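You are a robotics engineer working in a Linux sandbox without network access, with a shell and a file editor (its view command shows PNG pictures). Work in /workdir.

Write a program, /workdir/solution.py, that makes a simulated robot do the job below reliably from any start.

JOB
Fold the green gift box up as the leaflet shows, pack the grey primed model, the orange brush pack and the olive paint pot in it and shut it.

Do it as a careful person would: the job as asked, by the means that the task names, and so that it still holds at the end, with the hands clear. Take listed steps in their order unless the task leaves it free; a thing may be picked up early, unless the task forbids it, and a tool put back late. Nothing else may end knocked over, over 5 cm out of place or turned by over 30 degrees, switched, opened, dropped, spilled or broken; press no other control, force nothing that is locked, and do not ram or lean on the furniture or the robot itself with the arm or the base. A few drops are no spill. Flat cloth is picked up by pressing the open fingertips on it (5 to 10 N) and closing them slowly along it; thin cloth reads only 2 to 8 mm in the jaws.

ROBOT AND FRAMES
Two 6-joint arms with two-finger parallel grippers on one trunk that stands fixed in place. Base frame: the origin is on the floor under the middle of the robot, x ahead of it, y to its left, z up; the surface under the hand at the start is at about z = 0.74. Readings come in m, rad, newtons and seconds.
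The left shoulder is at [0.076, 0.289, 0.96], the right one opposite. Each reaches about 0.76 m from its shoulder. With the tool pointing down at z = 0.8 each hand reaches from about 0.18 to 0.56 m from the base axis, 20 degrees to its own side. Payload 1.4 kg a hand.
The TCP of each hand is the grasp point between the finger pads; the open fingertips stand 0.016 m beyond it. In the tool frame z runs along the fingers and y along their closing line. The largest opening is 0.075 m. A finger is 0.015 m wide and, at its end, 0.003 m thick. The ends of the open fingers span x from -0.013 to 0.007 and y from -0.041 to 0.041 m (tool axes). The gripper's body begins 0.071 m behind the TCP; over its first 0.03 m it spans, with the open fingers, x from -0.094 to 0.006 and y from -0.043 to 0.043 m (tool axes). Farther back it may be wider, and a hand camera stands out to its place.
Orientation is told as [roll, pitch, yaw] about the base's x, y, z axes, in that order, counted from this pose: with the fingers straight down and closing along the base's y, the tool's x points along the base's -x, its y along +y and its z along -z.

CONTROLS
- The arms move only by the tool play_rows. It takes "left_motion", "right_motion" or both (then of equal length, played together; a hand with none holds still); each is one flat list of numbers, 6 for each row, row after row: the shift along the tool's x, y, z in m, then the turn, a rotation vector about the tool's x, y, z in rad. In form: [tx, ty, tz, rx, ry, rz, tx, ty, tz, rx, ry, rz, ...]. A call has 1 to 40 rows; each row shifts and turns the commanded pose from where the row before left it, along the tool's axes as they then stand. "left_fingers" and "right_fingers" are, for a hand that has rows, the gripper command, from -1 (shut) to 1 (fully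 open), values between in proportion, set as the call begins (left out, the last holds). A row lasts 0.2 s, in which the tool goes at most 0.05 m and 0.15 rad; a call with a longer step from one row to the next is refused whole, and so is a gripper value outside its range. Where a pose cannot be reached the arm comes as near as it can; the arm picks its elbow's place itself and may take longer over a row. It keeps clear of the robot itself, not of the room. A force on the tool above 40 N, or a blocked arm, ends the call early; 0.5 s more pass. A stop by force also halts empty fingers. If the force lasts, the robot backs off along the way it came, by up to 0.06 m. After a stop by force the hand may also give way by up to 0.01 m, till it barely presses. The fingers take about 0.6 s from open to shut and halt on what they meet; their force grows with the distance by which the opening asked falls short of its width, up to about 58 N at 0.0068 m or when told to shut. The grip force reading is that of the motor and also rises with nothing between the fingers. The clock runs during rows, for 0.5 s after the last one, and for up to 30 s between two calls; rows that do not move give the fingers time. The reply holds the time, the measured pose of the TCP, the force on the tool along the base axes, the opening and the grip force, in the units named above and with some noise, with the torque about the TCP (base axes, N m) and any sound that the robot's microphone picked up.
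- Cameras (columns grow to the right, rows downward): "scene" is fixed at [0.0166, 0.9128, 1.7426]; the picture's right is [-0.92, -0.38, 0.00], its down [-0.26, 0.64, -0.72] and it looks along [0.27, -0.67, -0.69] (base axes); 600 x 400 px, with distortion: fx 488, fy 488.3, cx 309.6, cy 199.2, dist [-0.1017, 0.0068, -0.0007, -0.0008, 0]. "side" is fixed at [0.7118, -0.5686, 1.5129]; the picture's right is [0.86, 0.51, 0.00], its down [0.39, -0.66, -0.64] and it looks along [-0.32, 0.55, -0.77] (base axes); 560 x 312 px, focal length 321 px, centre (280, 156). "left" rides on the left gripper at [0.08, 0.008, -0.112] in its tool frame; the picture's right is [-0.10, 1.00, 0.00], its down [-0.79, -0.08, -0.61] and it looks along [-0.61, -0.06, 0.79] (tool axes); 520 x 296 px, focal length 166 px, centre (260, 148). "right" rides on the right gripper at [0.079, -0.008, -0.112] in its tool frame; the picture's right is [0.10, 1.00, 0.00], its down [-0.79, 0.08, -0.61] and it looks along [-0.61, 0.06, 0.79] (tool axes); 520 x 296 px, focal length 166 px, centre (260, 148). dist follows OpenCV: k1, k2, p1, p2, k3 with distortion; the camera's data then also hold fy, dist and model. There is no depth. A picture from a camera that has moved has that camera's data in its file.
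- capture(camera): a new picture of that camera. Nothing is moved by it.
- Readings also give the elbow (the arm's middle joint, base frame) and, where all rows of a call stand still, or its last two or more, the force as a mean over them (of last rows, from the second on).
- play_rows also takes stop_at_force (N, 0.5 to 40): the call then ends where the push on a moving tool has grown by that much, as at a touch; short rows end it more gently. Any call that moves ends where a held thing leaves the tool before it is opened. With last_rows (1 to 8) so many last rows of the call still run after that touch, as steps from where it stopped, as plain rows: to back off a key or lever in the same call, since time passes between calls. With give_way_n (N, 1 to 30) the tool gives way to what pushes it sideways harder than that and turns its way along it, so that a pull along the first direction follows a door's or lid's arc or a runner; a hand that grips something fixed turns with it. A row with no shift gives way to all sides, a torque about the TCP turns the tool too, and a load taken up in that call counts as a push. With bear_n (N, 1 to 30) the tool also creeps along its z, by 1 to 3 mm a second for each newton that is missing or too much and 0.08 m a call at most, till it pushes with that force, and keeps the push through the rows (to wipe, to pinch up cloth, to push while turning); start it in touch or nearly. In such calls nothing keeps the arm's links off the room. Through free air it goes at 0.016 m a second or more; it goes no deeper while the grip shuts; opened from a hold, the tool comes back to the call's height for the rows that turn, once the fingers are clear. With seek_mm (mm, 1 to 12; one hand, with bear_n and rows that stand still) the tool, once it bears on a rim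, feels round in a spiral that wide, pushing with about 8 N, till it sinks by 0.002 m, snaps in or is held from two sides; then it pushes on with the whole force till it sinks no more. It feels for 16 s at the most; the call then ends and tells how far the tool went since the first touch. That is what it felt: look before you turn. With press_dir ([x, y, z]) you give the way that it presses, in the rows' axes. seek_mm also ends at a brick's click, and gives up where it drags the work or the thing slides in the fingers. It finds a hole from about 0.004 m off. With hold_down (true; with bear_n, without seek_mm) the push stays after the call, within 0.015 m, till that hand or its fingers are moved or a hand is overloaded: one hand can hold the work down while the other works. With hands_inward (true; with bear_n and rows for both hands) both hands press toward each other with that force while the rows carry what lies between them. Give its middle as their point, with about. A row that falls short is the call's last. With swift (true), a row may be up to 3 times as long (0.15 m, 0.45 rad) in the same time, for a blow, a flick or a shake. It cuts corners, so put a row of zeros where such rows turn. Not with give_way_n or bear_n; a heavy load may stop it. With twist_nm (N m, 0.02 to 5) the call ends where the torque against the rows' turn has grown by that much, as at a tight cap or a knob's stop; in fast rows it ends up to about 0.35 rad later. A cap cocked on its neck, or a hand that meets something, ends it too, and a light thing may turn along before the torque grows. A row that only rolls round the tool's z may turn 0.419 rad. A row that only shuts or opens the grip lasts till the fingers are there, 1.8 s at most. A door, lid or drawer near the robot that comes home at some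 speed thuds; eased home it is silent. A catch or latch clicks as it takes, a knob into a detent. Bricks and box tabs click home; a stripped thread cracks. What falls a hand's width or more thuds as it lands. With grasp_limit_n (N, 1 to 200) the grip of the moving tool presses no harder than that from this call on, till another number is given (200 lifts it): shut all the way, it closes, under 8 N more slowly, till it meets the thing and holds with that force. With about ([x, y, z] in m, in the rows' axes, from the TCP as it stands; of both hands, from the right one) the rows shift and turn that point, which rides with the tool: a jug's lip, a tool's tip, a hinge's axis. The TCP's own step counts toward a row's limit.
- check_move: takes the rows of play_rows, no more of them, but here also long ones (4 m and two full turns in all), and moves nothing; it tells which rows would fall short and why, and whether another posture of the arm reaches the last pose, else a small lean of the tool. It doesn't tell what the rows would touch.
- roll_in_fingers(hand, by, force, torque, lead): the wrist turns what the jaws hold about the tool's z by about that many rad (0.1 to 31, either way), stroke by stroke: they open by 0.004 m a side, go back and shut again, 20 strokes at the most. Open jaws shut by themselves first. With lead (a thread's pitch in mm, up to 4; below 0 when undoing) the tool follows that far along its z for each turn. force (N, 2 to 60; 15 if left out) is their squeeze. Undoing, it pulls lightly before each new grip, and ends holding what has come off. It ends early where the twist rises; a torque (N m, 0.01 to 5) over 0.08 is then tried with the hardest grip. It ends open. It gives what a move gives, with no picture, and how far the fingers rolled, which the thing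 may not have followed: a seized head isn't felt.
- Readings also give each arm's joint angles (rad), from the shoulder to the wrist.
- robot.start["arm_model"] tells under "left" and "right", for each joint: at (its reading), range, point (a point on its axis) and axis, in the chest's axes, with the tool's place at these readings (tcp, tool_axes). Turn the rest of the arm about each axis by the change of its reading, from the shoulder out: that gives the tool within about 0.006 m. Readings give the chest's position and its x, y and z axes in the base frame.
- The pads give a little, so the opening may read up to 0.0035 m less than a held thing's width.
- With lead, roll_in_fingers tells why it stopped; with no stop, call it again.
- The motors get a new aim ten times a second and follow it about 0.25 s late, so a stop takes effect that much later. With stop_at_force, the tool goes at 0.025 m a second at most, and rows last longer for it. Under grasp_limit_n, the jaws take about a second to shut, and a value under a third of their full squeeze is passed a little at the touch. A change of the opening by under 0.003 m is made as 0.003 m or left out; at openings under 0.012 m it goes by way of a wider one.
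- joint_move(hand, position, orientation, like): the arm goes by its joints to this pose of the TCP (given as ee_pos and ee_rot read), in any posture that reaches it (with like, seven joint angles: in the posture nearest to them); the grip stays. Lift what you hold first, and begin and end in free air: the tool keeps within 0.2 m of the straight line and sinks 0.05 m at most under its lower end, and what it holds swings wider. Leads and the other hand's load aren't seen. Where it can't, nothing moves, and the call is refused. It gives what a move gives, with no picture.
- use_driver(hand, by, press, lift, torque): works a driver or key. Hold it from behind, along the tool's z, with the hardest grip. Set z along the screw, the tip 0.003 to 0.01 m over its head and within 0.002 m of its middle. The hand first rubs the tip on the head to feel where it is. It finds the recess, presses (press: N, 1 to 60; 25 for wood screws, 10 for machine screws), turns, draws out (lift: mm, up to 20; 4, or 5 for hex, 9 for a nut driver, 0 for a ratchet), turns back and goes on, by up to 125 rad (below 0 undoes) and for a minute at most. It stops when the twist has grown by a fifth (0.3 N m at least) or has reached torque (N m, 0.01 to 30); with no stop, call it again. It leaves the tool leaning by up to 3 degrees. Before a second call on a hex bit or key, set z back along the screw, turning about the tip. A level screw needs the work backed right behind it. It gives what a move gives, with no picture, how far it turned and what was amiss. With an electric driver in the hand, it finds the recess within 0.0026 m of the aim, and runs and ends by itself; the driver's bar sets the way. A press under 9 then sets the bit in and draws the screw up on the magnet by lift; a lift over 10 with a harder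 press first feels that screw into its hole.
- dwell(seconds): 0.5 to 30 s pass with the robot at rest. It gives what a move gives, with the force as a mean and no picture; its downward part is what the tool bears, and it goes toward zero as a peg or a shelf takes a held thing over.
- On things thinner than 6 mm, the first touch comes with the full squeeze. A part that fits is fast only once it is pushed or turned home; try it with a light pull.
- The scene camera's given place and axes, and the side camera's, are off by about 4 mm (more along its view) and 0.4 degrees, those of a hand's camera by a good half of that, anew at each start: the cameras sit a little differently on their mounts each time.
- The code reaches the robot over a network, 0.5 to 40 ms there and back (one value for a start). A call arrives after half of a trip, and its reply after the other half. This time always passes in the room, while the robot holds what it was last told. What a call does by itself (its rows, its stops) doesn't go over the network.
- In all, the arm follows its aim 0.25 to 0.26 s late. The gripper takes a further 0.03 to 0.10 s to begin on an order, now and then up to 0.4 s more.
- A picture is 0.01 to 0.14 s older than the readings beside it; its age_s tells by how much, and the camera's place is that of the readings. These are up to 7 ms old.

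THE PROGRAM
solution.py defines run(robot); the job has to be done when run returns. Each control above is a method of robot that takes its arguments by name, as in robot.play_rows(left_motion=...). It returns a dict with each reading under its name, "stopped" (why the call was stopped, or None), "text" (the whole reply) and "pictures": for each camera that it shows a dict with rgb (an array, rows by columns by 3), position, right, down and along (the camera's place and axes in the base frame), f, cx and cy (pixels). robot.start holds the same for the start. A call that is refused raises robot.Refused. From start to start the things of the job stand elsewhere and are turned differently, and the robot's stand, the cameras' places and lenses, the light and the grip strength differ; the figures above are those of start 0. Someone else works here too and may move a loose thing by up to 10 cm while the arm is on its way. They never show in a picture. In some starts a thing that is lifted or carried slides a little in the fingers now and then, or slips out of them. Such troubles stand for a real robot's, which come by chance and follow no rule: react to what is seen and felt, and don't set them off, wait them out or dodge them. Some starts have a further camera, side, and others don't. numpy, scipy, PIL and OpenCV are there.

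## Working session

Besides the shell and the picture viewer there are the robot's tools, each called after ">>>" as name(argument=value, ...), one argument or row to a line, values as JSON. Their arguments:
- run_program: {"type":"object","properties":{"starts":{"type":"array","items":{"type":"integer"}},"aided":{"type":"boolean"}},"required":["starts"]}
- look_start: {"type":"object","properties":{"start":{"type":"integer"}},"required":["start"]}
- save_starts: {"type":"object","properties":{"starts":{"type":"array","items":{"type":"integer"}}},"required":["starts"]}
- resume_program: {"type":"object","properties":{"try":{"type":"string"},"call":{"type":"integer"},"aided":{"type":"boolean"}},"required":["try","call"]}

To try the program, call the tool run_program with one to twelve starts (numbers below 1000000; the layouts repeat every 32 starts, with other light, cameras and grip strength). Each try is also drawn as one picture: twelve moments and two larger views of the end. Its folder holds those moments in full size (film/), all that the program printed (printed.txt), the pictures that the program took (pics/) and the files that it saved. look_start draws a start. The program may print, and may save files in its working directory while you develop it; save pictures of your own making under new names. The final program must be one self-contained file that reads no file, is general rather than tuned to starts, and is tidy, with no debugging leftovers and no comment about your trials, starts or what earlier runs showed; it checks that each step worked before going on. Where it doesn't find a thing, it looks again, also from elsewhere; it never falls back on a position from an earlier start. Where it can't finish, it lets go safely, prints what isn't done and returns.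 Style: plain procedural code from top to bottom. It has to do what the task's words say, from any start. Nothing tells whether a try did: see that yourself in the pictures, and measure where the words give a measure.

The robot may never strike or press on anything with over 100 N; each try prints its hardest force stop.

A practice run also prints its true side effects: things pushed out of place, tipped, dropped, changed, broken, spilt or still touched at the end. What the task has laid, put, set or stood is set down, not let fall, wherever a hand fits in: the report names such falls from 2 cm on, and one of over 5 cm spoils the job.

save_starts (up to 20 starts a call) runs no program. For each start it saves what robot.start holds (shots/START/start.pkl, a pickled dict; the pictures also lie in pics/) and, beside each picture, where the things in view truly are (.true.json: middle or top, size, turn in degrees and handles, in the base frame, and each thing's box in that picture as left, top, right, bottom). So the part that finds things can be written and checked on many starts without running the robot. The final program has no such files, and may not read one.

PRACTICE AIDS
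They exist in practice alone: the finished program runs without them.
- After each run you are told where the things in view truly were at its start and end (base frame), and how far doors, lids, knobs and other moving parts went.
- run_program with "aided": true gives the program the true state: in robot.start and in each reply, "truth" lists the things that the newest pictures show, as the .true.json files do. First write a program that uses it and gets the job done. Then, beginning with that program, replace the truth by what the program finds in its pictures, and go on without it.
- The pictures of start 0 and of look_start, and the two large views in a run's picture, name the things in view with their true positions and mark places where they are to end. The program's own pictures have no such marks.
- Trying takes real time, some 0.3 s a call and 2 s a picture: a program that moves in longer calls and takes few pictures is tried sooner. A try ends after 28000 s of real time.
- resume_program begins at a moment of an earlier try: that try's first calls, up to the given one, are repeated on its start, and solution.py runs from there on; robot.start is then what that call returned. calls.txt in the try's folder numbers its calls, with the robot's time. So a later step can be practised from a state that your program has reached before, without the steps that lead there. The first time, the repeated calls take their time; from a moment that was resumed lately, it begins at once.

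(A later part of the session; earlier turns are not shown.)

```bash
cd /workdir; cat src/a_arm.py src/b_card.py
```

```text
"""Folds the green gift box as its leaflet shows, packs the model, the brush pack and the paint pot, and shuts it."""
from types import SimpleNamespace

import cv2
import numpy as np
from scipy import ndimage
from scipy.optimize import least_squares
from scipy.spatial.transform import Rotation

TABLE = 0.74
UP = np.array([0.0, 0.0, 1.0])
DOWNWARD = np.diag([-1.0, 1, -1])
SIDE = {'left': 1.0, 'right': -1.0}
OTHER = {'left': 'right', 'right': 'left'}
NOTHING = np.zeros((0, 4))


class Miss(Exception):
    """An attempt went wrong; the step may be tried again."""


class GiveUp(Exception):
    """The job cannot be finished."""


# ---------------------------------------------------------------- geometry

def turn(axis, angle):
    angle = np.asarray(angle, float)
    M = np.zeros(angle.shape + (3, 3))
    i, j = (axis + 1) % 3, (axis + 2) % 3
    M[..., axis, axis] = 1
    M[..., i, i] = M[..., j, j] = np.cos(angle)
    M[..., j, i] = np.sin(angle)
    M[..., i, j] = -np.sin(angle)
    return M


def apply(M, v):
    return (M @ np.asarray(v, float)[..., None])[..., 0]


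def inverse(M):
    return np.swapaxes(M, -1, -2)


def length(v):
    return np.linalg.norm(v, axis=-1)


def wrap(angle):
    return (angle + np.pi) % (2 * np.pi) - np.pi


def cos(degrees):
    return np.cos(np.radians(degrees))


def sin(degrees):
    return np.sin(np.radians(degrees))


def grid(*lists):
    return [g.ravel() for g in np.meshgrid(*lists, indexing='ij')]


def lying(pose):
    """The axes and the origin of something that lies on the table at (x, y, yaw)."""
    pose = np.asarray(pose, float)
    return turn(2, pose[..., 2]), pose * [1, 1, 0] + TABLE * UP


def carried(points, pose):
    M, origin = lying(pose)
    return np.asarray(points) @ inverse(M) + origin[..., None, :]


def spheres(points, radius):
    return np.c_[points, np.full(len(points), radius)]


def gap(a, b):
    """Least distance from each set of spheres in a to all spheres in b."""
    a, b = np.float32(a), np.float32(b).reshape(-1, 4)
    square = (a[..., :3] ** 2).sum(-1)[..., None] + (b[:, :3] ** 2).sum(-1) - 2 * a[..., :3] @ b[:, :3].T
    return ((np.sqrt(np.maximum(square, 0)) - b[:, 3]).min(-1, initial=1) - a[..., 3]).min(-1)


# ---------------------------------------------------------------- the arms

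LOW = np.array([-2.5, -1.536, -1.536, -1.536, -1.536, -2.059])
HIGH = np.array([2.5, 2.059, 1.483, 1.536, 1.536, 2.059])
STIFFNESS = np.array([80.0, 80, 80, 10, 10, 10])
FRICTION = np.array([0.6, 0.8, 0.8, 0.08, 0.08, 0.08])
FLEX = np.array([0, 0.0008, 0.0012, 0.010, 0.008, 0])
LINK_WEIGHTS = np.array([1.47, 0.98, 0.47, 0.4, 0.5]) * 9.81
WRIST_TO_TCP = np.array([0.1663, 0, -0.044])
WRIST_TO_TOOL = np.array([[0, 0, 1.0], [0, 1, 0], [-1, 0, 0]])
TIP = np.array([-0.0015, 0, 0.016])
# Spheres in the tool frame (mm): x, y, z, radius, and 0 for one sphere, 1 for one on each jaw, 2 for a fixed pair.
HAND_BALLS = np.array([(2, 0, 12, 8, 1), (4, 6, -14, 9, 1), (6, 20, -58, 9, 1), (-35, 12, -25, 12, 1), (-78, 22, -56, 11, 1),
                       (-19, 40, -88, 10, 2), (-80, 31, -85, 14, 2), (-44, 0, -115, 28, 0), (-43, 0, -156, 33, 0),
                       (8, 0, -133, 10, 0), (42, 0, -124, 10, 0), (90, 0, -123, 15, 0)])
FINGER_BALLS, ARM_BALLS = 8, 7


def shoulder(hand):
    return np.array([0.06, 0.3 * SIDE[hand], 0.96])


def chain(hand, q):
    """TCP position and axes, and each joint's place and axis, for any array of joint angles."""
    R1 = turn(2, q[..., 0])
    R2 = R1 @ turn(1, q[..., 1])
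    R3 = R2 @ turn(1, q[..., 2])
    R4 = R3 @ turn(1, q[..., 3])
    R5 = R4 @ turn(2, q[..., 4])
    R6 = R5 @ turn(0, q[..., 5])
    p2 = shoulder(hand) + R1 @ [0.02, 0, 0]
    p3 = p2 + R2 @ [0, 0, 0.264]
    p4 = p3 + R3 @ [0.245, 0, 0.06]
    p5 = p4 + R4 @ [0.074, 0, 0]
    places = np.stack([shoulder(hand) + 0 * p2, p2, p3, p4, p5, p5], -2)
    axes = np.stack([R1[..., 2], R1[..., 1], R1[..., 1], R1[..., 1], R4[..., 2], R6[..., 0]], -2)
    return p5 + R6 @ WRIST_TO_TCP, R6 @ WRIST_TO_TOOL, places, axes, (R3, R4, R5)


def forward(hand, q):
    return chain(hand, q)[:2]


def backward(hand, p, R):
    """Joint angles for a pose of the TCP."""
    R6 = R @ WRIST_TO_TOOL.T
    w = p - R6 @ WRIST_TO_TCP - shoulder(hand)
    q1 = np.arctan2(w[..., 1], w[..., 0])
    M = turn(2, -q1) @ R6
    q5 = np.arcsin(np.clip(M[..., 1, 0], -1, 1))
    pitch = np.arctan2(-M[..., 2, 0], M[..., 0, 0])
    N = inverse(turn(1, pitch) @ turn(2, q5)) @ M
    x = np.hypot(w[..., 0], w[..., 1]) - 0.02 - 0.074 * np.cos(pitch)
    z = w[..., 2] + 0.074 * np.sin(pitch)
    upper, fore = 0.264, np.hypot(0.245, 0.06)
    bend = np.arccos(np.clip((x * x + z * z - upper ** 2 - fore ** 2) / (2 * upper * fore), -1, 1))
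    q2 = np.arctan2(x, z) - np.arctan2(fore * np.sin(bend), upper + fore * np.cos(bend))
    q3 = bend - np.arctan2(0.245, 0.06)
    return np.stack([q1, q2, q3, pitch - q2 - q3, q5, np.arctan2(N[..., 2, 1], N[..., 1, 1])], -1)


def joint_room(q):
    """Distance (rad) to the nearest joint limit or to the stretched elbow."""
    return np.minimum(np.minimum(q - LOW, HIGH - q).min(-1), 0.5 * (q[..., 2] + 1.1))


def sag(R, places, axes):
    """Angles by which the joints give under the arm's own weight, unseen by the motors."""
    centres = np.concatenate([(places[..., 1:4, :] + places[..., 2:5, :]) / 2,
                              places[..., 4:5, :] + R[..., None, :, 2] * np.array([[0.02], [0.085]])], -2)
    borne = np.triu(np.ones((6, 5)), -1) * LINK_WEIGHTS
    lever = borne @ centres - borne.sum(1)[:, None] * places
    return FLEX * (lever[..., 0] * axes[..., 1] - lever[..., 1] * axes[..., 0])


def aim(S, hand, point, R, tip, force):
    """Joint readings that put the tool's point tip at point, and the command that makes it push with force there."""
    q = backward(hand, point - apply(R, tip), R)
    _, R, places, axes, _ = chain(hand, q)
    torque = apply(np.cross(axes, point[..., None, :] - places), force)
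    rest = q - S.offset[hand] - sag(R, places, axes) + FLEX * torque
    return rest, rest + torque / STIFFNESS


def read_pose(S, hand):
    roll, pitch, yaw = S.reply[hand + '_ee_rot']
    return np.array(S.reply[hand + '_ee_pos']), turn(2, yaw) @ turn(1, pitch) @ turn(0, roll) @ DOWNWARD


def read_joints(S, hand):
    return backward(hand, *read_pose(S, hand))


def bent_joints(S, hand, q):
    """The joint readings q with what weight and load add to them, but without the joints' own offsets."""
    return q + sag(*chain(hand, q)[1:4]) - FLEX * STIFFNESS * (S.command[hand] - q)


def felt(S, hand, tip=TIP):
    """Where the tool's point tip is, and the force it pushes with, from how far the joints lag."""
    p, R, places, axes, _ = chain(hand, bent_joints(S, hand, read_joints(S, hand)) + S.offset[hand])
    levers = np.cross(axes, p + R @ tip - places) / FRICTION[:, None]
    return p + R @ tip, np.linalg.lstsq(levers, STIFFNESS * (S.command[hand] - read_joints(S, hand)) / FRICTION, rcond=None)[0]


def width(S, hand):
    return S.reply[hand + '_gripper_width']


def balls(hand, q, opening):
    """The hand and the forearm as spheres: rows of x, y, z, radius."""
    p, R, P, _, (R3, R4, R5) = chain(hand, q)
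    groups = [(p, R, [(x, s * (y + 500 * opening * (kind == 1)), z, r) for x, y, z, r, kind in HAND_BALLS for s in (1, -1)[:1 + (kind > 0)]]),
              (P[..., 4, :], R5, [(0, 0, -5, 30), (0, 0, 68, 36)]), (P[..., 3, :], R4, [(15, 0, 5, 50)]),
              (P[..., 2, :], R3, [(220, 0, 60, 44), (160, 0, 57, 38), (100, 0, 50, 40), (40, 0, 50, 60)])]
    centres = np.concatenate([origin[..., None, :] + np.array(rows)[:, :3] / 1000 @ inverse(M) for origin, M, rows in groups], -2)
    radii = np.array([row[3] / 1000 for _, _, rows in groups for row in rows])
    return np.concatenate([centres, np.broadcast_to(radii[:, None], centres.shape[:-1] + (1,))], -1)


def plate_gap(points):
    """Distance to the plate that carries the two shoulders."""
    d = np.maximum([-0.3, -0.433, 0.797] - points, points - [0.163, 0.433, 0.87])
    return length(np.maximum(d, 0)) + np.minimum(d.max(-1), 0)


def body_gap(hand, a):
    return np.minimum((plate_gap(a[..., :3]) - a[..., 3]).min(-1), gap(a[..., :-3, :], [0.07, 0.3 * SIDE[hand], 0.93, 0.07]))


def finger_gap(q, opening):
    """How far points, given in the tool frame, are outside the fingers."""
    x, y, z = q[..., 0], np.abs(q[..., 1]) - opening / 2, q[..., 2]
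    return np.max([z - 0.016, x + 0.07 * z - 0.0071, (z - x - 0.025) / 1.414, (y + 0.36 * z - 0.0088) / 1.063, -y - (opening == 0), -z - 0.071], 0)


def palm_gap(q):
    """How far points, given in the tool frame, are outside the gripper's body and its camera."""
    body = (np.abs(q - np.float32([-0.044, 0, -0.086])) - np.float32([0.05, 0.043, 0.015])).max(-1)
    return np.min([body] + [length(q - np.float32([x, y, z]) / 1000) - r / 1000 for x, y, z, r, kind in HAND_BALLS if not kind], 0)


# ---------------------------------------------------------------- the card

CARD = 0.0028
# Half of the blank (mm): each panel's parent, a point of its crease with the way outward (degrees), and its outline.
HALF_PANELS = {
    'floor': (None, (0, 0, 0), [(0, -76.6), (91.4, -76.6), (91.4, 76.6), (0, 76.6)]),
    'side': ('floor', (91.4, 0, 0), [(91.4, -74), (139.5, -74), (139.5, 74), (91.4, 74)]),
    'front ear': ('side', (116, -73.2, -90), [(94, -73.2), (94, -132), (127, -132), (138, -112), (138, -73.2)]),
    'back ear': ('side', (116, 73.2, 90), [(138, 73.2), (138, 111), (127, 131), (94, 131), (94, 73.2)]),
    'front wall': ('floor', (0, -76.6, -90), [(0, -125.7), (91, -125.7), (91, -76.6), (0, -76.6)]),
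    'wall top': ('front wall', (0, -125.7, -90), [(0, -132.4), (88, -132.4), (88, -125.7), (0, -125.7)]),
    'inner wall': ('wall top', (0, -132.4, -90),
                   [(0, -178), (33, -178), (34, -181), (66, -181), (67, -178), (85, -178), (88, -132.4), (0, -132.4)]),
    'back wall': ('floor', (0, 76.6, 90), [(0, 76.6), (90, 76.6), (90, 125.6), (0, 125.6)]),
    'lid': ('back wall', (0, 125.6, 90), [(0, 125.6), (87, 125.6), (87, 268.4), (0, 268.4)]),
    'wing': ('lid', (87, 212, 0), [(87, 133), (97, 137), (108, 148), (118, 163), (126, 177), (126, 247), (87, 261)]),
    'flap': ('lid', (0, 268.4, 90), [(0, 268.4), (82, 268.4), (70, 309), (0, 309)])}


def inside(outline, points):
    """How far each point lies inside an outline (m)."""
    return np.array([cv2.pointPolygonTest(np.float32(outline[:, :2] * 1000), (x * 1000, y * 1000), True) for x, y, *_ in points]) / 1000


def face_points(outline, spacing):
    x, y = grid(*[np.linspace(a, b, int((b - a) / spacing) + 2) for a, b in zip(outline.min(0)[:2], outline.max(0)[:2])])
    points = np.c_[x, y, 0 * x]
    return points[inside(outline, points) > -0.001]


def make_panels():
    """The blank's panels; 'near' and 'far' are as the robot sees them when the lid lies to its left."""
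    panels = {}
    for name, (parent, (x, y, outward), half) in HALF_PANELS.items():
        half = np.array(half) / 1000
        for sign, prefix in ((1, 'far '), (-1, 'near ')) if half[0, 0] else ((1, ''),):
            outline = (half * [sign, 1])[::sign] if prefix else np.r_[half[1:-1], half[-2:0:-1] * [-1, 1]]
            outline = np.c_[outline, np.zeros(len(outline))]
            panels[prefix + name] = SimpleNamespace(
                parent=prefix + parent if parent == 'side' else parent, crease=np.array([sign * x, y, 0]) / 1000,
                axes=turn(2, np.radians(outward + 180 * (sign < 0 and outward == 0))), outline=outline,
                fine=face_points(outline, 0.007), coarse=face_points(outline, 0.018))
    return panels


PANELS = make_panels()
HINGES = list(PANELS)[1:]


def frames(box, folds):
    """For each panel, the turn and the shift that carry its points from the flat blank to the room.

    Besides the creases' angles, folds may hold 'pitch' and 'roll', by which the floor is tipped up on its front or a side crease."""
    M, origin = lying(box)
    pitch, roll = folds.get('pitch', 0), folds.get('roll', 0)
    tipped, foot = turn(0, np.radians(pitch)) @ turn(1, -np.radians(roll)), np.array([-0.0914 * np.sign(roll), -0.078, 0])
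    placed = {'floor': (M @ tipped, origin + CARD / 2 * UP + M @ (foot - tipped @ foot))}
    for name in HINGES:
        panel = PANELS[name]
        R, t = placed[panel.parent]
        fold = panel.axes @ turn(1, -np.radians(folds[name])) @ panel.axes.T
        placed[name] = R @ fold, t + R @ (panel.crease - fold @ panel.crease)
    return placed


def card_points(box, folds, kind='coarse', without=()):
    return np.concatenate([getattr(PANELS[name], kind) @ R.T + t for name, (R, t) in frames(box, folds).items() if name not in without])


def standing(points):
    return points[points[:, 2] > TABLE + 0.012]


def crease_frame(box, folds, name, own=False):
    """A point of a panel's crease and the axes (out, along, up) there, on the panel's parent or on the panel itself."""
    panel = PANELS[name]
    M, t = frames(box, folds)[name if own else panel.parent]
    return M @ panel.crease + t, M @ panel.axes
```

```bash
cd /workdir; cat src/c_eyes.py src/d_plan.py
```

```text
# ---------------------------------------------------------------- seeing the card

def make_rim():
    """Points along all outlines (panel, place, way outward, whether the edge is cut), and a map of the blank in mm."""
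    chart, rows = np.full((520, 320), -1, np.int32), []
    for k, panel in enumerate(PANELS.values()):
        cv2.fillPoly(chart, [np.int32((panel.outline[:, :2] * 1000 + [160, 200]) * 16)], k, shift=4)
    for k, (name, panel) in enumerate(PANELS.items()):
        kin = [other.outline for n, other in PANELS.items() if n == panel.parent or other.parent == name]
        for a, b in zip(panel.outline, np.roll(panel.outline, -1, 0)):
            outward = np.cross(b - a, UP) / length(b - a)
            for share in np.arange(0.003, length(b - a) - 0.002, 0.006) / length(b - a):
                point = a + share * (b - a)
                rows.append((k, point, outward, all(inside(outline, [point + 0.0035 * outward])[0] < 0 for outline in kin)))
    return SimpleNamespace(**dict(zip(('panel', 'point', 'outward', 'cut'), map(np.array, zip(*rows))))), chart


def carries(hinge, name):
    return name is not None and (name == hinge or carries(hinge, PANELS[name].parent))


RIM, CHART = make_rim()
CARRIES = np.array([[carries(hinge, name) for hinge in HINGES] for name in PANELS])


def place_camera(S, view):
    p, R = forward(view.hand, view.joints + S.offset[view.hand])
    shift, axes = S.mount[view.hand]
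    view.position, view.axes = p + R @ shift, R @ axes


def take_view(S, hand):
    """A picture of a hand's camera, with the colour cast taken out, and the camera's place."""
    picture, (shift, axes) = S.robot.capture(camera=hand)['pictures'][hand], S.given_mount[hand]
    R = np.c_[picture['right'], picture['down'], picture['along']] @ axes.T
    view = SimpleNamespace(hand=hand, joints=bent_joints(S, hand, backward(hand, picture['position'] - R @ shift, R)), f=picture['f'],
                           centre=np.array([picture['cx'], picture['cy']]) - 0.5, rgb=cv2.GaussianBlur(np.float32(picture['rgb']), (0, 0), 0.6))
    place_camera(S, view)
    if hand not in S.white:
        x, y = grid(np.arange(0.3, 0.55, 0.004), np.arange(-0.3, 0.5, 0.004))
        colours = sample(view.rgb, pixels(view, np.c_[x, y, 0 * x + TABLE]))
        S.white[hand] = np.median(colours[colours.min(1) > 0.75 * np.percentile(colours.min(1), 98)], 0) / 190
    view.rgb /= S.white[hand]
    red, green, blue = cv2.split(view.rgb)
    dark = np.uint8((view.rgb.max(-1) < 80) & (green - red < 0.1 * green + 3))
    view.excess, view.green = green - red, (green - np.maximum(red, 0.8 * blue)) / (green + 15)
    view.clear = np.float32(1 - cv2.dilate(cv2.erode(dark, np.ones((5, 5))), np.ones((9, 9))))
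    return view


def pixels(view, points):
    local = (points - view.position) @ view.axes
    return np.where(local[..., 2:] > 0.02, view.f * local[..., :2] / np.maximum(local[..., 2:], 0.02) + view.centre, -1000)


def rays(view, uv):
    return np.concatenate([(uv - view.centre) / view.f, np.ones(uv.shape[:-1] + (1,))], -1) @ view.axes.T


def sample(image, uv):
    """An image's values at any array of pixel places; 0 outside it."""
    rows = np.float32(uv).reshape(-1, uv.shape[-2], 2)
    values = [cv2.remap(image, part, None, cv2.INTER_LINEAR) for part in np.array_split(rows, len(rows) // 30000 + 1)]
    return np.concatenate(values).reshape(uv.shape[:-1] + image.shape[2:])


def depth_of_card(view, uv, M, t):
    """For each pixel and panel, the depth at which the pixel's ray meets the panel, or infinity."""
    eye, ray = apply(inverse(M), view.position - t)[:, None], rays(view, uv) @ M
    depth = -eye[..., 2] / np.where(np.abs(ray[..., 2]) < 1e-6, 1e-6, ray[..., 2])
    x, y = np.clip((eye[..., :2] + depth[..., None] * ray[..., :2]) * 1000 + [160.5, 200.5], 0, [319, 519]).astype(int).transpose(2, 0, 1)
    return np.where((CHART[y, x] == np.arange(len(M))[:, None]) & (depth > 0), depth, np.inf).T


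def expected_edges(view, placed, among=None):
    """The points of the outlines at which a green face should be seen to end, with their pixels and the way outward in the picture."""
    M, t = map(np.array, zip(*placed.values()))
    k = np.arange(len(RIM.panel)) if among is None else among
    A, points = M[RIM.panel[k]], apply(M[RIM.panel[k]], RIM.point[k]) + t[RIM.panel[k]]
    face = A[..., 2] * np.sign(((view.position - points) * A[..., 2]).sum(-1))[:, None] * CARD / 2
    outward, points = apply(A, RIM.outward[k]), points + face
    uv = pixels(view, points)
    normal = (pixels(view, points + np.cross(face, outward)) - uv) @ [[0, 1], [-1, 0]]
    normal *= (np.sign(((pixels(view, points + 0.001 * outward) - uv) * normal).sum(-1)) / (length(normal) + 1e-9))[:, None]
    brown = ((pixels(view, points - 2 * face) - uv) * normal).sum(-1) * RIM.cut[k]
    here, within, beyond = np.split(depth_of_card(view, np.r_[uv, uv - 3 * normal, uv + 4 * normal], M, t), 3)
    here[np.arange(len(k)), RIM.panel[k]] = np.inf
    seen = (here.min(1) > (points - view.position) @ view.axes[:, 2] - 0.004) & (within.min(1) < 9) & ((beyond.min(1) > 9) | (brown > 0.7))
    seen &= np.abs(uv - view.centre).max(-1) < 900
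    seen &= sample(view.clear, uv[:, None] + normal[:, None] * [[-3], [0], [3]]).min(-1) > 0.9
    return SimpleNamespace(panel=RIM.panel[k][seen], points=points[seen], uv=uv[seen], normal=normal[seen])


def edge_offsets(view, edges, reach):
    """How far outward (pixels) of each expected edge the green really ends; nan where it doesn't."""
    if not len(edges.uv):
        return np.zeros(0)
    s = np.arange(-reach - 3.5, reach + 3.6, 0.5)
    uv = edges.uv[:, None] + edges.normal[:, None] * s[:, None]
    excess, green, k = sample(view.excess, uv), sample(view.green, uv), np.arange(6, len(s) - 6)
    drop = (excess[:, k - 2] - excess[:, k + 2]) / (np.maximum(excess[:, k - 5], 0) + 15)
    slope = excess[:, k - 2] - excess[:, k + 2]
    fits = (green[:, k - 5] > 0.16) & (np.minimum(green[:, k + 2], green[:, k + 5]) < 0.6 * green[:, k - 5]) & (sample(view.clear, uv)[:, k] > 0.9)
    peak = (slope[:, 1:-1] >= slope[:, :-2]) & (slope[:, 1:-1] >= slope[:, 2:]) & (fits & (drop > 0.2))[:, 1:-1]
    merit = peak * (np.minimum(drop[:, 1:-1], 0.5) + 1 - 0.6 * np.abs(s[k][1:-1]) / reach)
    row, j = np.arange(len(uv)), merit.argmax(1) + 1
    a, b, c = slope[row, j - 1], slope[row, j], slope[row, j + 1]
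    return np.where(merit.max(1) > 0, s[k][j] + 0.25 * (c - a) / np.maximum(2 * b - a - c, 1e-3), np.nan)


def agreement(views, box, folds, reach=1.5, among=None):
    """For each panel, how many of its edge points are found where they should be, and how many should be seen."""
    found, due, placed = np.zeros(len(PANELS)), np.zeros(len(PANELS)), frames(box, folds)
    for view in views:
        edges = expected_edges(view, placed, among)
        found += np.bincount(edges.panel, np.nan_to_num(np.exp(-(edge_offsets(view, edges, 1.5 * reach) / reach) ** 2 / 2)), len(PANELS))
        due += np.bincount(edges.panel, minlength=len(PANELS))
    return found, due


def fit_card(views, box, folds, spread, camera_spread, reaches):
    """Fits the box's pose, the creases' angles and small shifts of the cameras to the green edges in the views.

    spread gives how unsure the pose (m, m, rad) and each angle (rad) are, camera_spread a camera's place and turn."""
    count = 3 + len(HINGES)
    prior = np.r_[spread, np.tile(np.repeat(camera_spread, 3), len(views))] ** -2.0
    x, fit = np.zeros(len(prior)), SimpleNamespace()
    for reach in (*reaches, None):
        fit.box, fit.folds = box + x[:3], {**folds, **{name: folds[name] + np.degrees(a) for name, a in zip(HINGES, x[3:])}}
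        fit.views = [SimpleNamespace(**{**vars(view), 'position': view.position + d[:3], 'axes': Rotation.from_rotvec(d[3:]).as_matrix() @ view.axes})
                     for view, d in zip(views, x[count:].reshape(-1, 6))]
        if reach is None:
            fit.found, fit.due = agreement(fit.views, fit.box, fit.folds)
            fit.merit = (1.4 * fit.found - 0.4 * fit.due).sum()
            return fit
        placed, rows, offsets = frames(fit.box, fit.folds), [], []
        pivots = np.array([placed[name][0] @ PANELS[name].crease + placed[name][1] for name in HINGES])
        axes = np.array([-placed[name][0] @ PANELS[name].axes[:, 1] for name in HINGES])
        for k, view in enumerate(fit.views):
            edges = expected_edges(view, placed)
            offset, p = edge_offsets(view, edges, reach), edges.points
            g = ((pixels(view, p[:, None] + 1e-5 * np.eye(3)) - edges.uv[:, None]) * edges.normal[:, None]).sum(-1) / 1e-5
            J = np.zeros((len(p), len(x)))
            J[:, :3] = np.c_[g[:, :2], np.cross(p - lying(fit.box)[1], g)[:, 2]]
            J[:, 3:count] = (np.cross(axes, p[:, None] - pivots) * g[:, None]).sum(-1) * CARRIES[edges.panel]
            J[:, count + 6 * k:count + 6 * k + 6] = -np.c_[g, np.cross(p - view.position, g)]
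            rows.append(J[np.isfinite(offset)])
            offsets.append(offset[np.isfinite(offset)])
        J, offset, change = np.concatenate(rows), np.concatenate(offsets), 0 * x
        for scale in np.geomspace(reach, max(reach / 4, 0.6), 4):
            weight = 1 / (1 + ((offset - J @ change) / scale) ** 2) ** 2 / max(scale, 0.8) ** 2
            fit.information = J.T @ (J * weight[:, None]) + np.diag(prior)
            change = np.linalg.solve(fit.information, J.T @ (weight * offset) - prior * x)
        x = x + change


def search_box(views, folds, middle, spans, spacing):
    """The pose within spans (m, m, rad) of middle at which the card's outline best parts green from not green."""
    origin, rim = np.array([0.0, 0, 0]), np.flatnonzero(RIM.cut)[::3]
    M, t = [np.array(a)[RIM.panel[rim]] for a in zip(*frames(origin, folds).values())]
    points, outward = apply(M, RIM.point[rim]) + t - TABLE * UP, apply(M, RIM.outward[rim])
    for spans, size in ((spans, spacing), (spacing * np.array([1, 1, 6]), spacing / 3)):
        boxes = middle + np.stack(grid(*[np.arange(-span, span + 1e-6, d) for span, d in zip(spans, (size, size, 6 * size))]), 1)
        reach, score = 0.004 + 0.6 * size, 0
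        for view in views:
            a, b = [pixels(view, carried(points + d * outward, boxes)) for d in (-reach, reach)]
            contrast = np.clip(sample(view.green, a) - sample(view.green, b), -0.2, 0.2)
            score = score + ((contrast - 0.03) * sample(view.clear, a) * sample(view.clear, b)).sum(-1)
        middle = boxes[score.argmax()]
    return middle


def fit_folded(S, views, box, folds):
    """Fits the card from a guess, trying other angles for each crease whose panels aren't found where they should be."""
    spread = np.r_[0.02, 0.02, 0.1, np.radians([10 if name in S.creased else 0.7 for name in HINGES])]
    fit = fit_card(views, box, folds, spread, (0.002, 0.005), (12, 8, 5, 3, 2))
    for k, name in enumerate(HINGES):
        if name in S.creased and (fit.found[k + 1] < 0.6 * fit.due[k + 1] or fit.due[k + 1] < 8):
            among, angles = np.flatnonzero(CARRIES[RIM.panel, k]), np.arange(-40, 125, 5.0)
            scores = [np.dot([1.4, -0.4], np.sum(agreement(fit.views, fit.box, {**fit.folds, name: angle}, 3, among), 1)) for angle in angles]
            if abs(angles[np.argmax(scores)] - fit.folds[name]) > 5 and max(scores) > 4:
                other = fit_card(views, fit.box, {**fit.folds, name: angles[np.argmax(scores)]}, spread, (0.002, 0.005), (6, 4, 3, 2))
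                fit = other if other.merit > fit.merit + 4 else fit
    return fit


def sight_blank(S, view, box):
    """Where a camera stands against the flat blank, and how sure that is; None if too little of the blank is in view."""
    box = search_box([view], S.folds, box, (0.05, 0.05, 0.15), 0.0125)
    fit = fit_card([view], box, S.folds, np.full(3 + len(HINGES), 1e-5), (0.03, 0.1), (14, 10, 7, 5, 3, 2, 2))
    if fit.found.sum() < max(40, 0.6 * fit.due.sum()):
        return None
    (M, origin), both = lying(box), np.kron(np.eye(2), turn(2, box[2]))
    doubt = both.T @ np.linalg.inv(fit.information)[-6:, -6:] @ both + np.diag(np.repeat([0.0008, 0.003], 3) ** 2)
    return SimpleNamespace(hand=view.hand, joints=view.joints, position=(fit.views[0].position - origin) @ M, axes=M.T @ fit.views[0].axes,
                           weight=np.linalg.cholesky(np.linalg.inv(doubt)).T, box=box)


def calibrate(S, rounds):
    """Finds each arm's joint offsets and camera mount, and the blank's pose, from rounds of sightings between which the blank was moved.

    Gives how badly each sighting of the last round fits."""
    def mount(hand, x):
        return S.given_mount[hand][0] + x[6:9], Rotation.from_rotvec(x[9:]).as_matrix() @ S.given_mount[hand][1]

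    def misfits(x):
        arms, rows = dict(zip(SIDE, x[:24].reshape(2, 12))), []
        for sightings, box in zip(rounds, x[24:].reshape(-1, 3)):
            M, origin = lying(box)
            for seen in sightings:
                (p, R), (shift, axes) = forward(seen.hand, seen.joints + arms[seen.hand][:6]), mount(seen.hand, arms[seen.hand])
                error = np.r_[(p + R @ shift - origin) @ M - seen.position, Rotation.from_matrix(M.T @ R @ axes @ seen.axes.T).as_rotvec()]
                rows.append(seen.weight @ error)
        return np.r_[np.ravel(rows), x[:24] / np.tile([0.035] * 6 + [0.002] * 3 + [0.004] * 3, 2)]

    result = least_squares(misfits, np.r_[np.zeros(24), np.ravel([sightings[0].box for sightings in rounds])], loss='soft_l1', x_scale=0.01)
    for hand, arm in zip(SIDE, result.x[:24].reshape(2, 12)):
        S.offset[hand], S.mount[hand] = arm[:6], mount(hand, arm)
    S.box = result.x[-3:]
    return length(result.fun[:-24].reshape(-1, 6))[-len(rounds[-1]):]


# ---------------------------------------------------------------- planning

GOOD = 0.8
LEANS = range(-36, 37, 12)


def step(out, up, tilt=0, push=(0, 0), finger=0, back=0, along=0, folds=None):
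    """A pose of the hand in axes (out, along, up), with its jaws across the line 'along'.

    out, up: the working point (mm); tilt: of the fingers toward out (degrees); push: out and up (N), and along;
    finger: the working point's place between the fingertips (mm outward); back: a retreat along the fingers (mm);
    folds: the creases that differ from the present ones at this step."""
    return SimpleNamespace(point=np.array([out, 0, up]) / 1000, tilt=tilt, push=np.array([push[0], along, push[1]], float),
                           finger=finger / 1000, back=back / 1000, folds=folds or {})


def polar(angle, radius, tilt=None, **more):
    """A step on a panel that stands at this angle to its parent, by default with the fingers in the panel's plane."""
    return step(radius * cos(angle), radius * sin(angle), angle - 90 if tilt is None else tilt, **more)


def make_ways(S, hands, places, steps, flip, lean, cost, opening, tilt=0.0, low_corner=False):
    """One way through the steps for each flip of the camera's side and lean about the jaws' line.

    places has an origin and axes for each step. With low_corner, the working point is the fingertip's lowest corner."""
    points, turns, tips, forces = [], [], [], []
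    corner = np.clip(np.sin(lean) * flip / 0.1, -1, 1) * 0.0075 * low_corner
    for (origin, axes), s in zip(places, steps):
        turns.append(axes @ turn(1, -np.radians(s.tilt + tilt)) @ turn(0, lean) @ turn(2, -flip * np.pi / 2) @ DOWNWARD)
        points.append(origin + apply(axes, s.point) - s.back * turns[-1][..., 2])
        tips.append(TIP + np.c_[-corner, flip * s.finger, 0 * corner])
        forces.append(apply(axes, s.push) + 0 * points[-1])
    states = [{**S.folds, **s.folds} for s in steps]
    return SimpleNamespace(hands=hands, box=S.box, poses=[np.stack(a, 1) for a in (points, turns, tips, forces)], opening=opening,
                           cost=cost + 0 * lean, room=np.ones(len(lean)), states=states,
                           card=np.concatenate([card_points(S.box, folds, 'outline') for folds in states]))


def keep_off_card(S, ways, part, touched=(), opening=0.0, margin=0.0005, states=None):
    """Marks down the ways in which, at these steps, the fingers meet a panel other than the touched ones or the palm meets any."""
    for k in part:
        point, R, tip = [a[:, k] for a in ways.poses[:3]]
        tcp, R = np.float32(point - apply(R, tip)), np.float32(R)
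        for folds in states or [ways.states[k]]:
            fine, coarse = card_points(S.box, folds, 'fine', touched), standing(card_points(S.box, folds))
            fine = np.float32(standing(fine[gap(spheres(fine, 0)[:, None], spheres(np.unique(point.round(2), axis=0), 0)) < 0.1]))
            fingers = finger_gap((fine - tcp[:, None]) @ R, opening).min(-1, initial=1)
            palm = palm_gap((np.float32(coarse) - tcp[:, None]) @ R).min(-1, initial=1)
            ways.room = np.minimum(ways.room, (np.minimum(fingers, palm - 0.004) - margin) / 0.003)
    return ways


def crease_ways(S, name, steps, shifts=(0,), leans=LEANS, opening=0.04, hands=SIDE, own=False, flips=(1, -1), best_lean=0):
    """Ways through steps at a panel's crease, shifted along it (mm); the first shift and best_lean are preferred."""
    shift, flip, lean = grid(np.array(shifts) / 1000, flips, np.radians(leans))
    places = [crease_frame(S.box, {**S.folds, **s.folds}, name, own) for s in steps]
    places = [(origin + shift[:, None] * axes[:, 1], axes) for origin, axes in places]
    cost = 0.4 * np.abs(np.abs(lean) - np.radians(best_lean)) + 2 * np.abs(shift - shift[0])
    return make_ways(S, hands, places, steps, flip, lean, cost, opening, low_corner=PANELS[name].parent == 'floor' and not own)


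def hold_ways(S, spots, push, lines=(0, 45, 90, 135), states=None, hands=SIDE, leans=(0, -18, 18, -36, 36)):
    """Ways to pin the card to the table with shut fingers at one of the spots (mm), pushing as given in the box's axes."""
    k, line, flip, lean = grid(np.arange(len(spots)), np.radians(lines), (1, -1), np.radians(leans))
    place = carried(np.c_[spots, np.zeros(len(spots))] / 1000, S.box)[k], turn(2, S.box[2] + line)
    steps = [step(0, 60), step(0, 11), step(0, 3, push=(0, -4)), step(0, 3)]
    ways = make_ways(S, hands, [place] * 4, steps, flip, lean, 0.3 * np.abs(lean), 0.0, low_corner=True)
    ways.poses[3][:, 3] = turn(2, S.box[2]) @ push
    ways.spot = np.array(spots)[k]
    return keep_off_card(S, keep_off_card(S, ways, [0], margin=0.002), [3], margin=0.004, states=states)


def moved(poses, old, new):
    """Poses that ride along as the box goes from old to new; new may have one pose for each step."""
    (A, a), (B, b) = lying(old), lying(new)
    M = B @ A.T
    return [apply(M, poses[0] - a) + b, M @ poses[1], poses[2], apply(M, poses[3])]


def rate(S, hand, poses, opening, room=1.0, things=()):
    """How well the arm can do each row of poses (GOOD is with ease, 0 not at all), and its spheres at rest and as commanded."""
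    points, R, tips, forces = poses
    backing = np.where((forces[..., 2] < -2.5) & (points[..., 2] < TABLE + 0.07), points[..., 0] - S.edge, 1).min(-1)
    score = np.minimum(np.minimum(room, backing / 0.025), joint_room(backward(hand, points - apply(R, tips), R)).min(-1) / 0.15 + 0.5)
    k = np.flatnonzero(score > 0)
    joints = np.stack(aim(S, hand, *[a[k] for a in poses]), 1)
    lag = length(np.diff(forward(hand, joints)[0], axis=1)).max((1, 2))
    score[k] = np.min([score[k], joint_room(joints).min((1, 2)) / 0.15, (0.108 - lag) / 0.02], 0)
    shapes, k = balls(hand, joints[score[k] > 0], opening), k[score[k] > 0]
    bulk = shapes[:, 0, :, FINGER_BALLS:]
    over = (bulk[..., 2] - bulk[..., 3]).min((1, 2)) - TABLE
    clear = np.minimum(wall_gap(S, shapes[:, 0]), gap(shapes[:, 0], np.concatenate([NOTHING, *things]))).min(1)
    score[k] = np.min([score[k], (body_gap(hand, shapes).min((1, 2)) - 0.005) / 0.02, (over - 0.012) / 0.015, clear / 0.01], 0)
    return np.minimum(score, GOOD), dict(zip(k, shapes))


def options(S, sets, box, things=()):
    """The ways of these sets that a hand can do with the box at this pose, the best first."""
    found = []
    for ways in sets:
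        poses = moved(ways.poses, ways.box, box)
        for hand in ways.hands:
            score, shapes = rate(S, hand, poses, ways.opening, ways.room, things)
            found += [SimpleNamespace(hand=hand, index=k, box=box, poses=[a[k] for a in poses], opening=ways.opening, shape=shapes[k],
                                      score=score[k], cost=ways.cost[k] / 2, at=None) for k in np.flatnonzero(score > 0)]
    return sorted(found, key=lambda way: way.cost - way.score)


def moved_points(S, points, box):
    M, origin = lying(S.box)
    return carried(np.atleast_2d(points - origin) @ M, box).reshape(np.shape(points))


def card_room(S, points, box):
    """How well points of the card keep off the robot and the furniture, and the card stays on the table, with the box at this pose."""
    points, middle = moved_points(S, points, box), moved_points(S, card_points(S.box, S.folds), box).mean(0)
    return min((plate_gap(points).min() - 0.004) / 0.015, wall_gap(S, spheres(points, 0)) / 0.012, (min(middle[0], box[0]) - S.edge - 0.035) / 0.03)


def job(work, aid=(), meet=(slice(None), [3]), in_line=(0, 1.0)):
    """Sets of ways for the working hand and for the aiding hand.

    meet: the steps of each at which the hands must keep apart; in_line: an axis of the box, and how far apart along it the hands may push."""
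    return SimpleNamespace(work=work, aid=aid, meet=meet, in_line=in_line)


def choose(S, task, box, things=()):
    """The score and the best way, or pair of ways, for a job with the box at this pose."""
    limit = card_room(S, task.work[0].card, box)
    workers = options(S, task.work, box, things) if limit > 0 else []
    if not workers or not task.aid:
        return (min(limit, workers[0].score), workers[:1]) if workers else (0, [])
    helpers, best, top = options(S, task.aid, box, things), (0, []), -0.5
    axis = turn(2, box[2])[:, task.in_line[0]]
    for way in workers[:40]:
        near = [h for h in helpers if h.hand != way.hand and min(way.score, h.score) - way.cost - h.cost > top
                and abs((h.poses[0][-1] - way.poses[0][2]) @ axis) <= task.in_line[1]][:100]
        if near:
            apart = gap(np.array([h.shape[:, task.meet[1]].reshape(-1, 4) for h in near]), way.shape[:, task.meet[0]])
            for helper, space in zip(near, (apart - 0.008) / 0.022):
                score = min(way.score, helper.score, space)
                if score > 0 and score - way.cost - helper.cost > top:
                    top, best = score - way.cost - helper.cost, (min(score, limit), [way, helper])
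    return best
```

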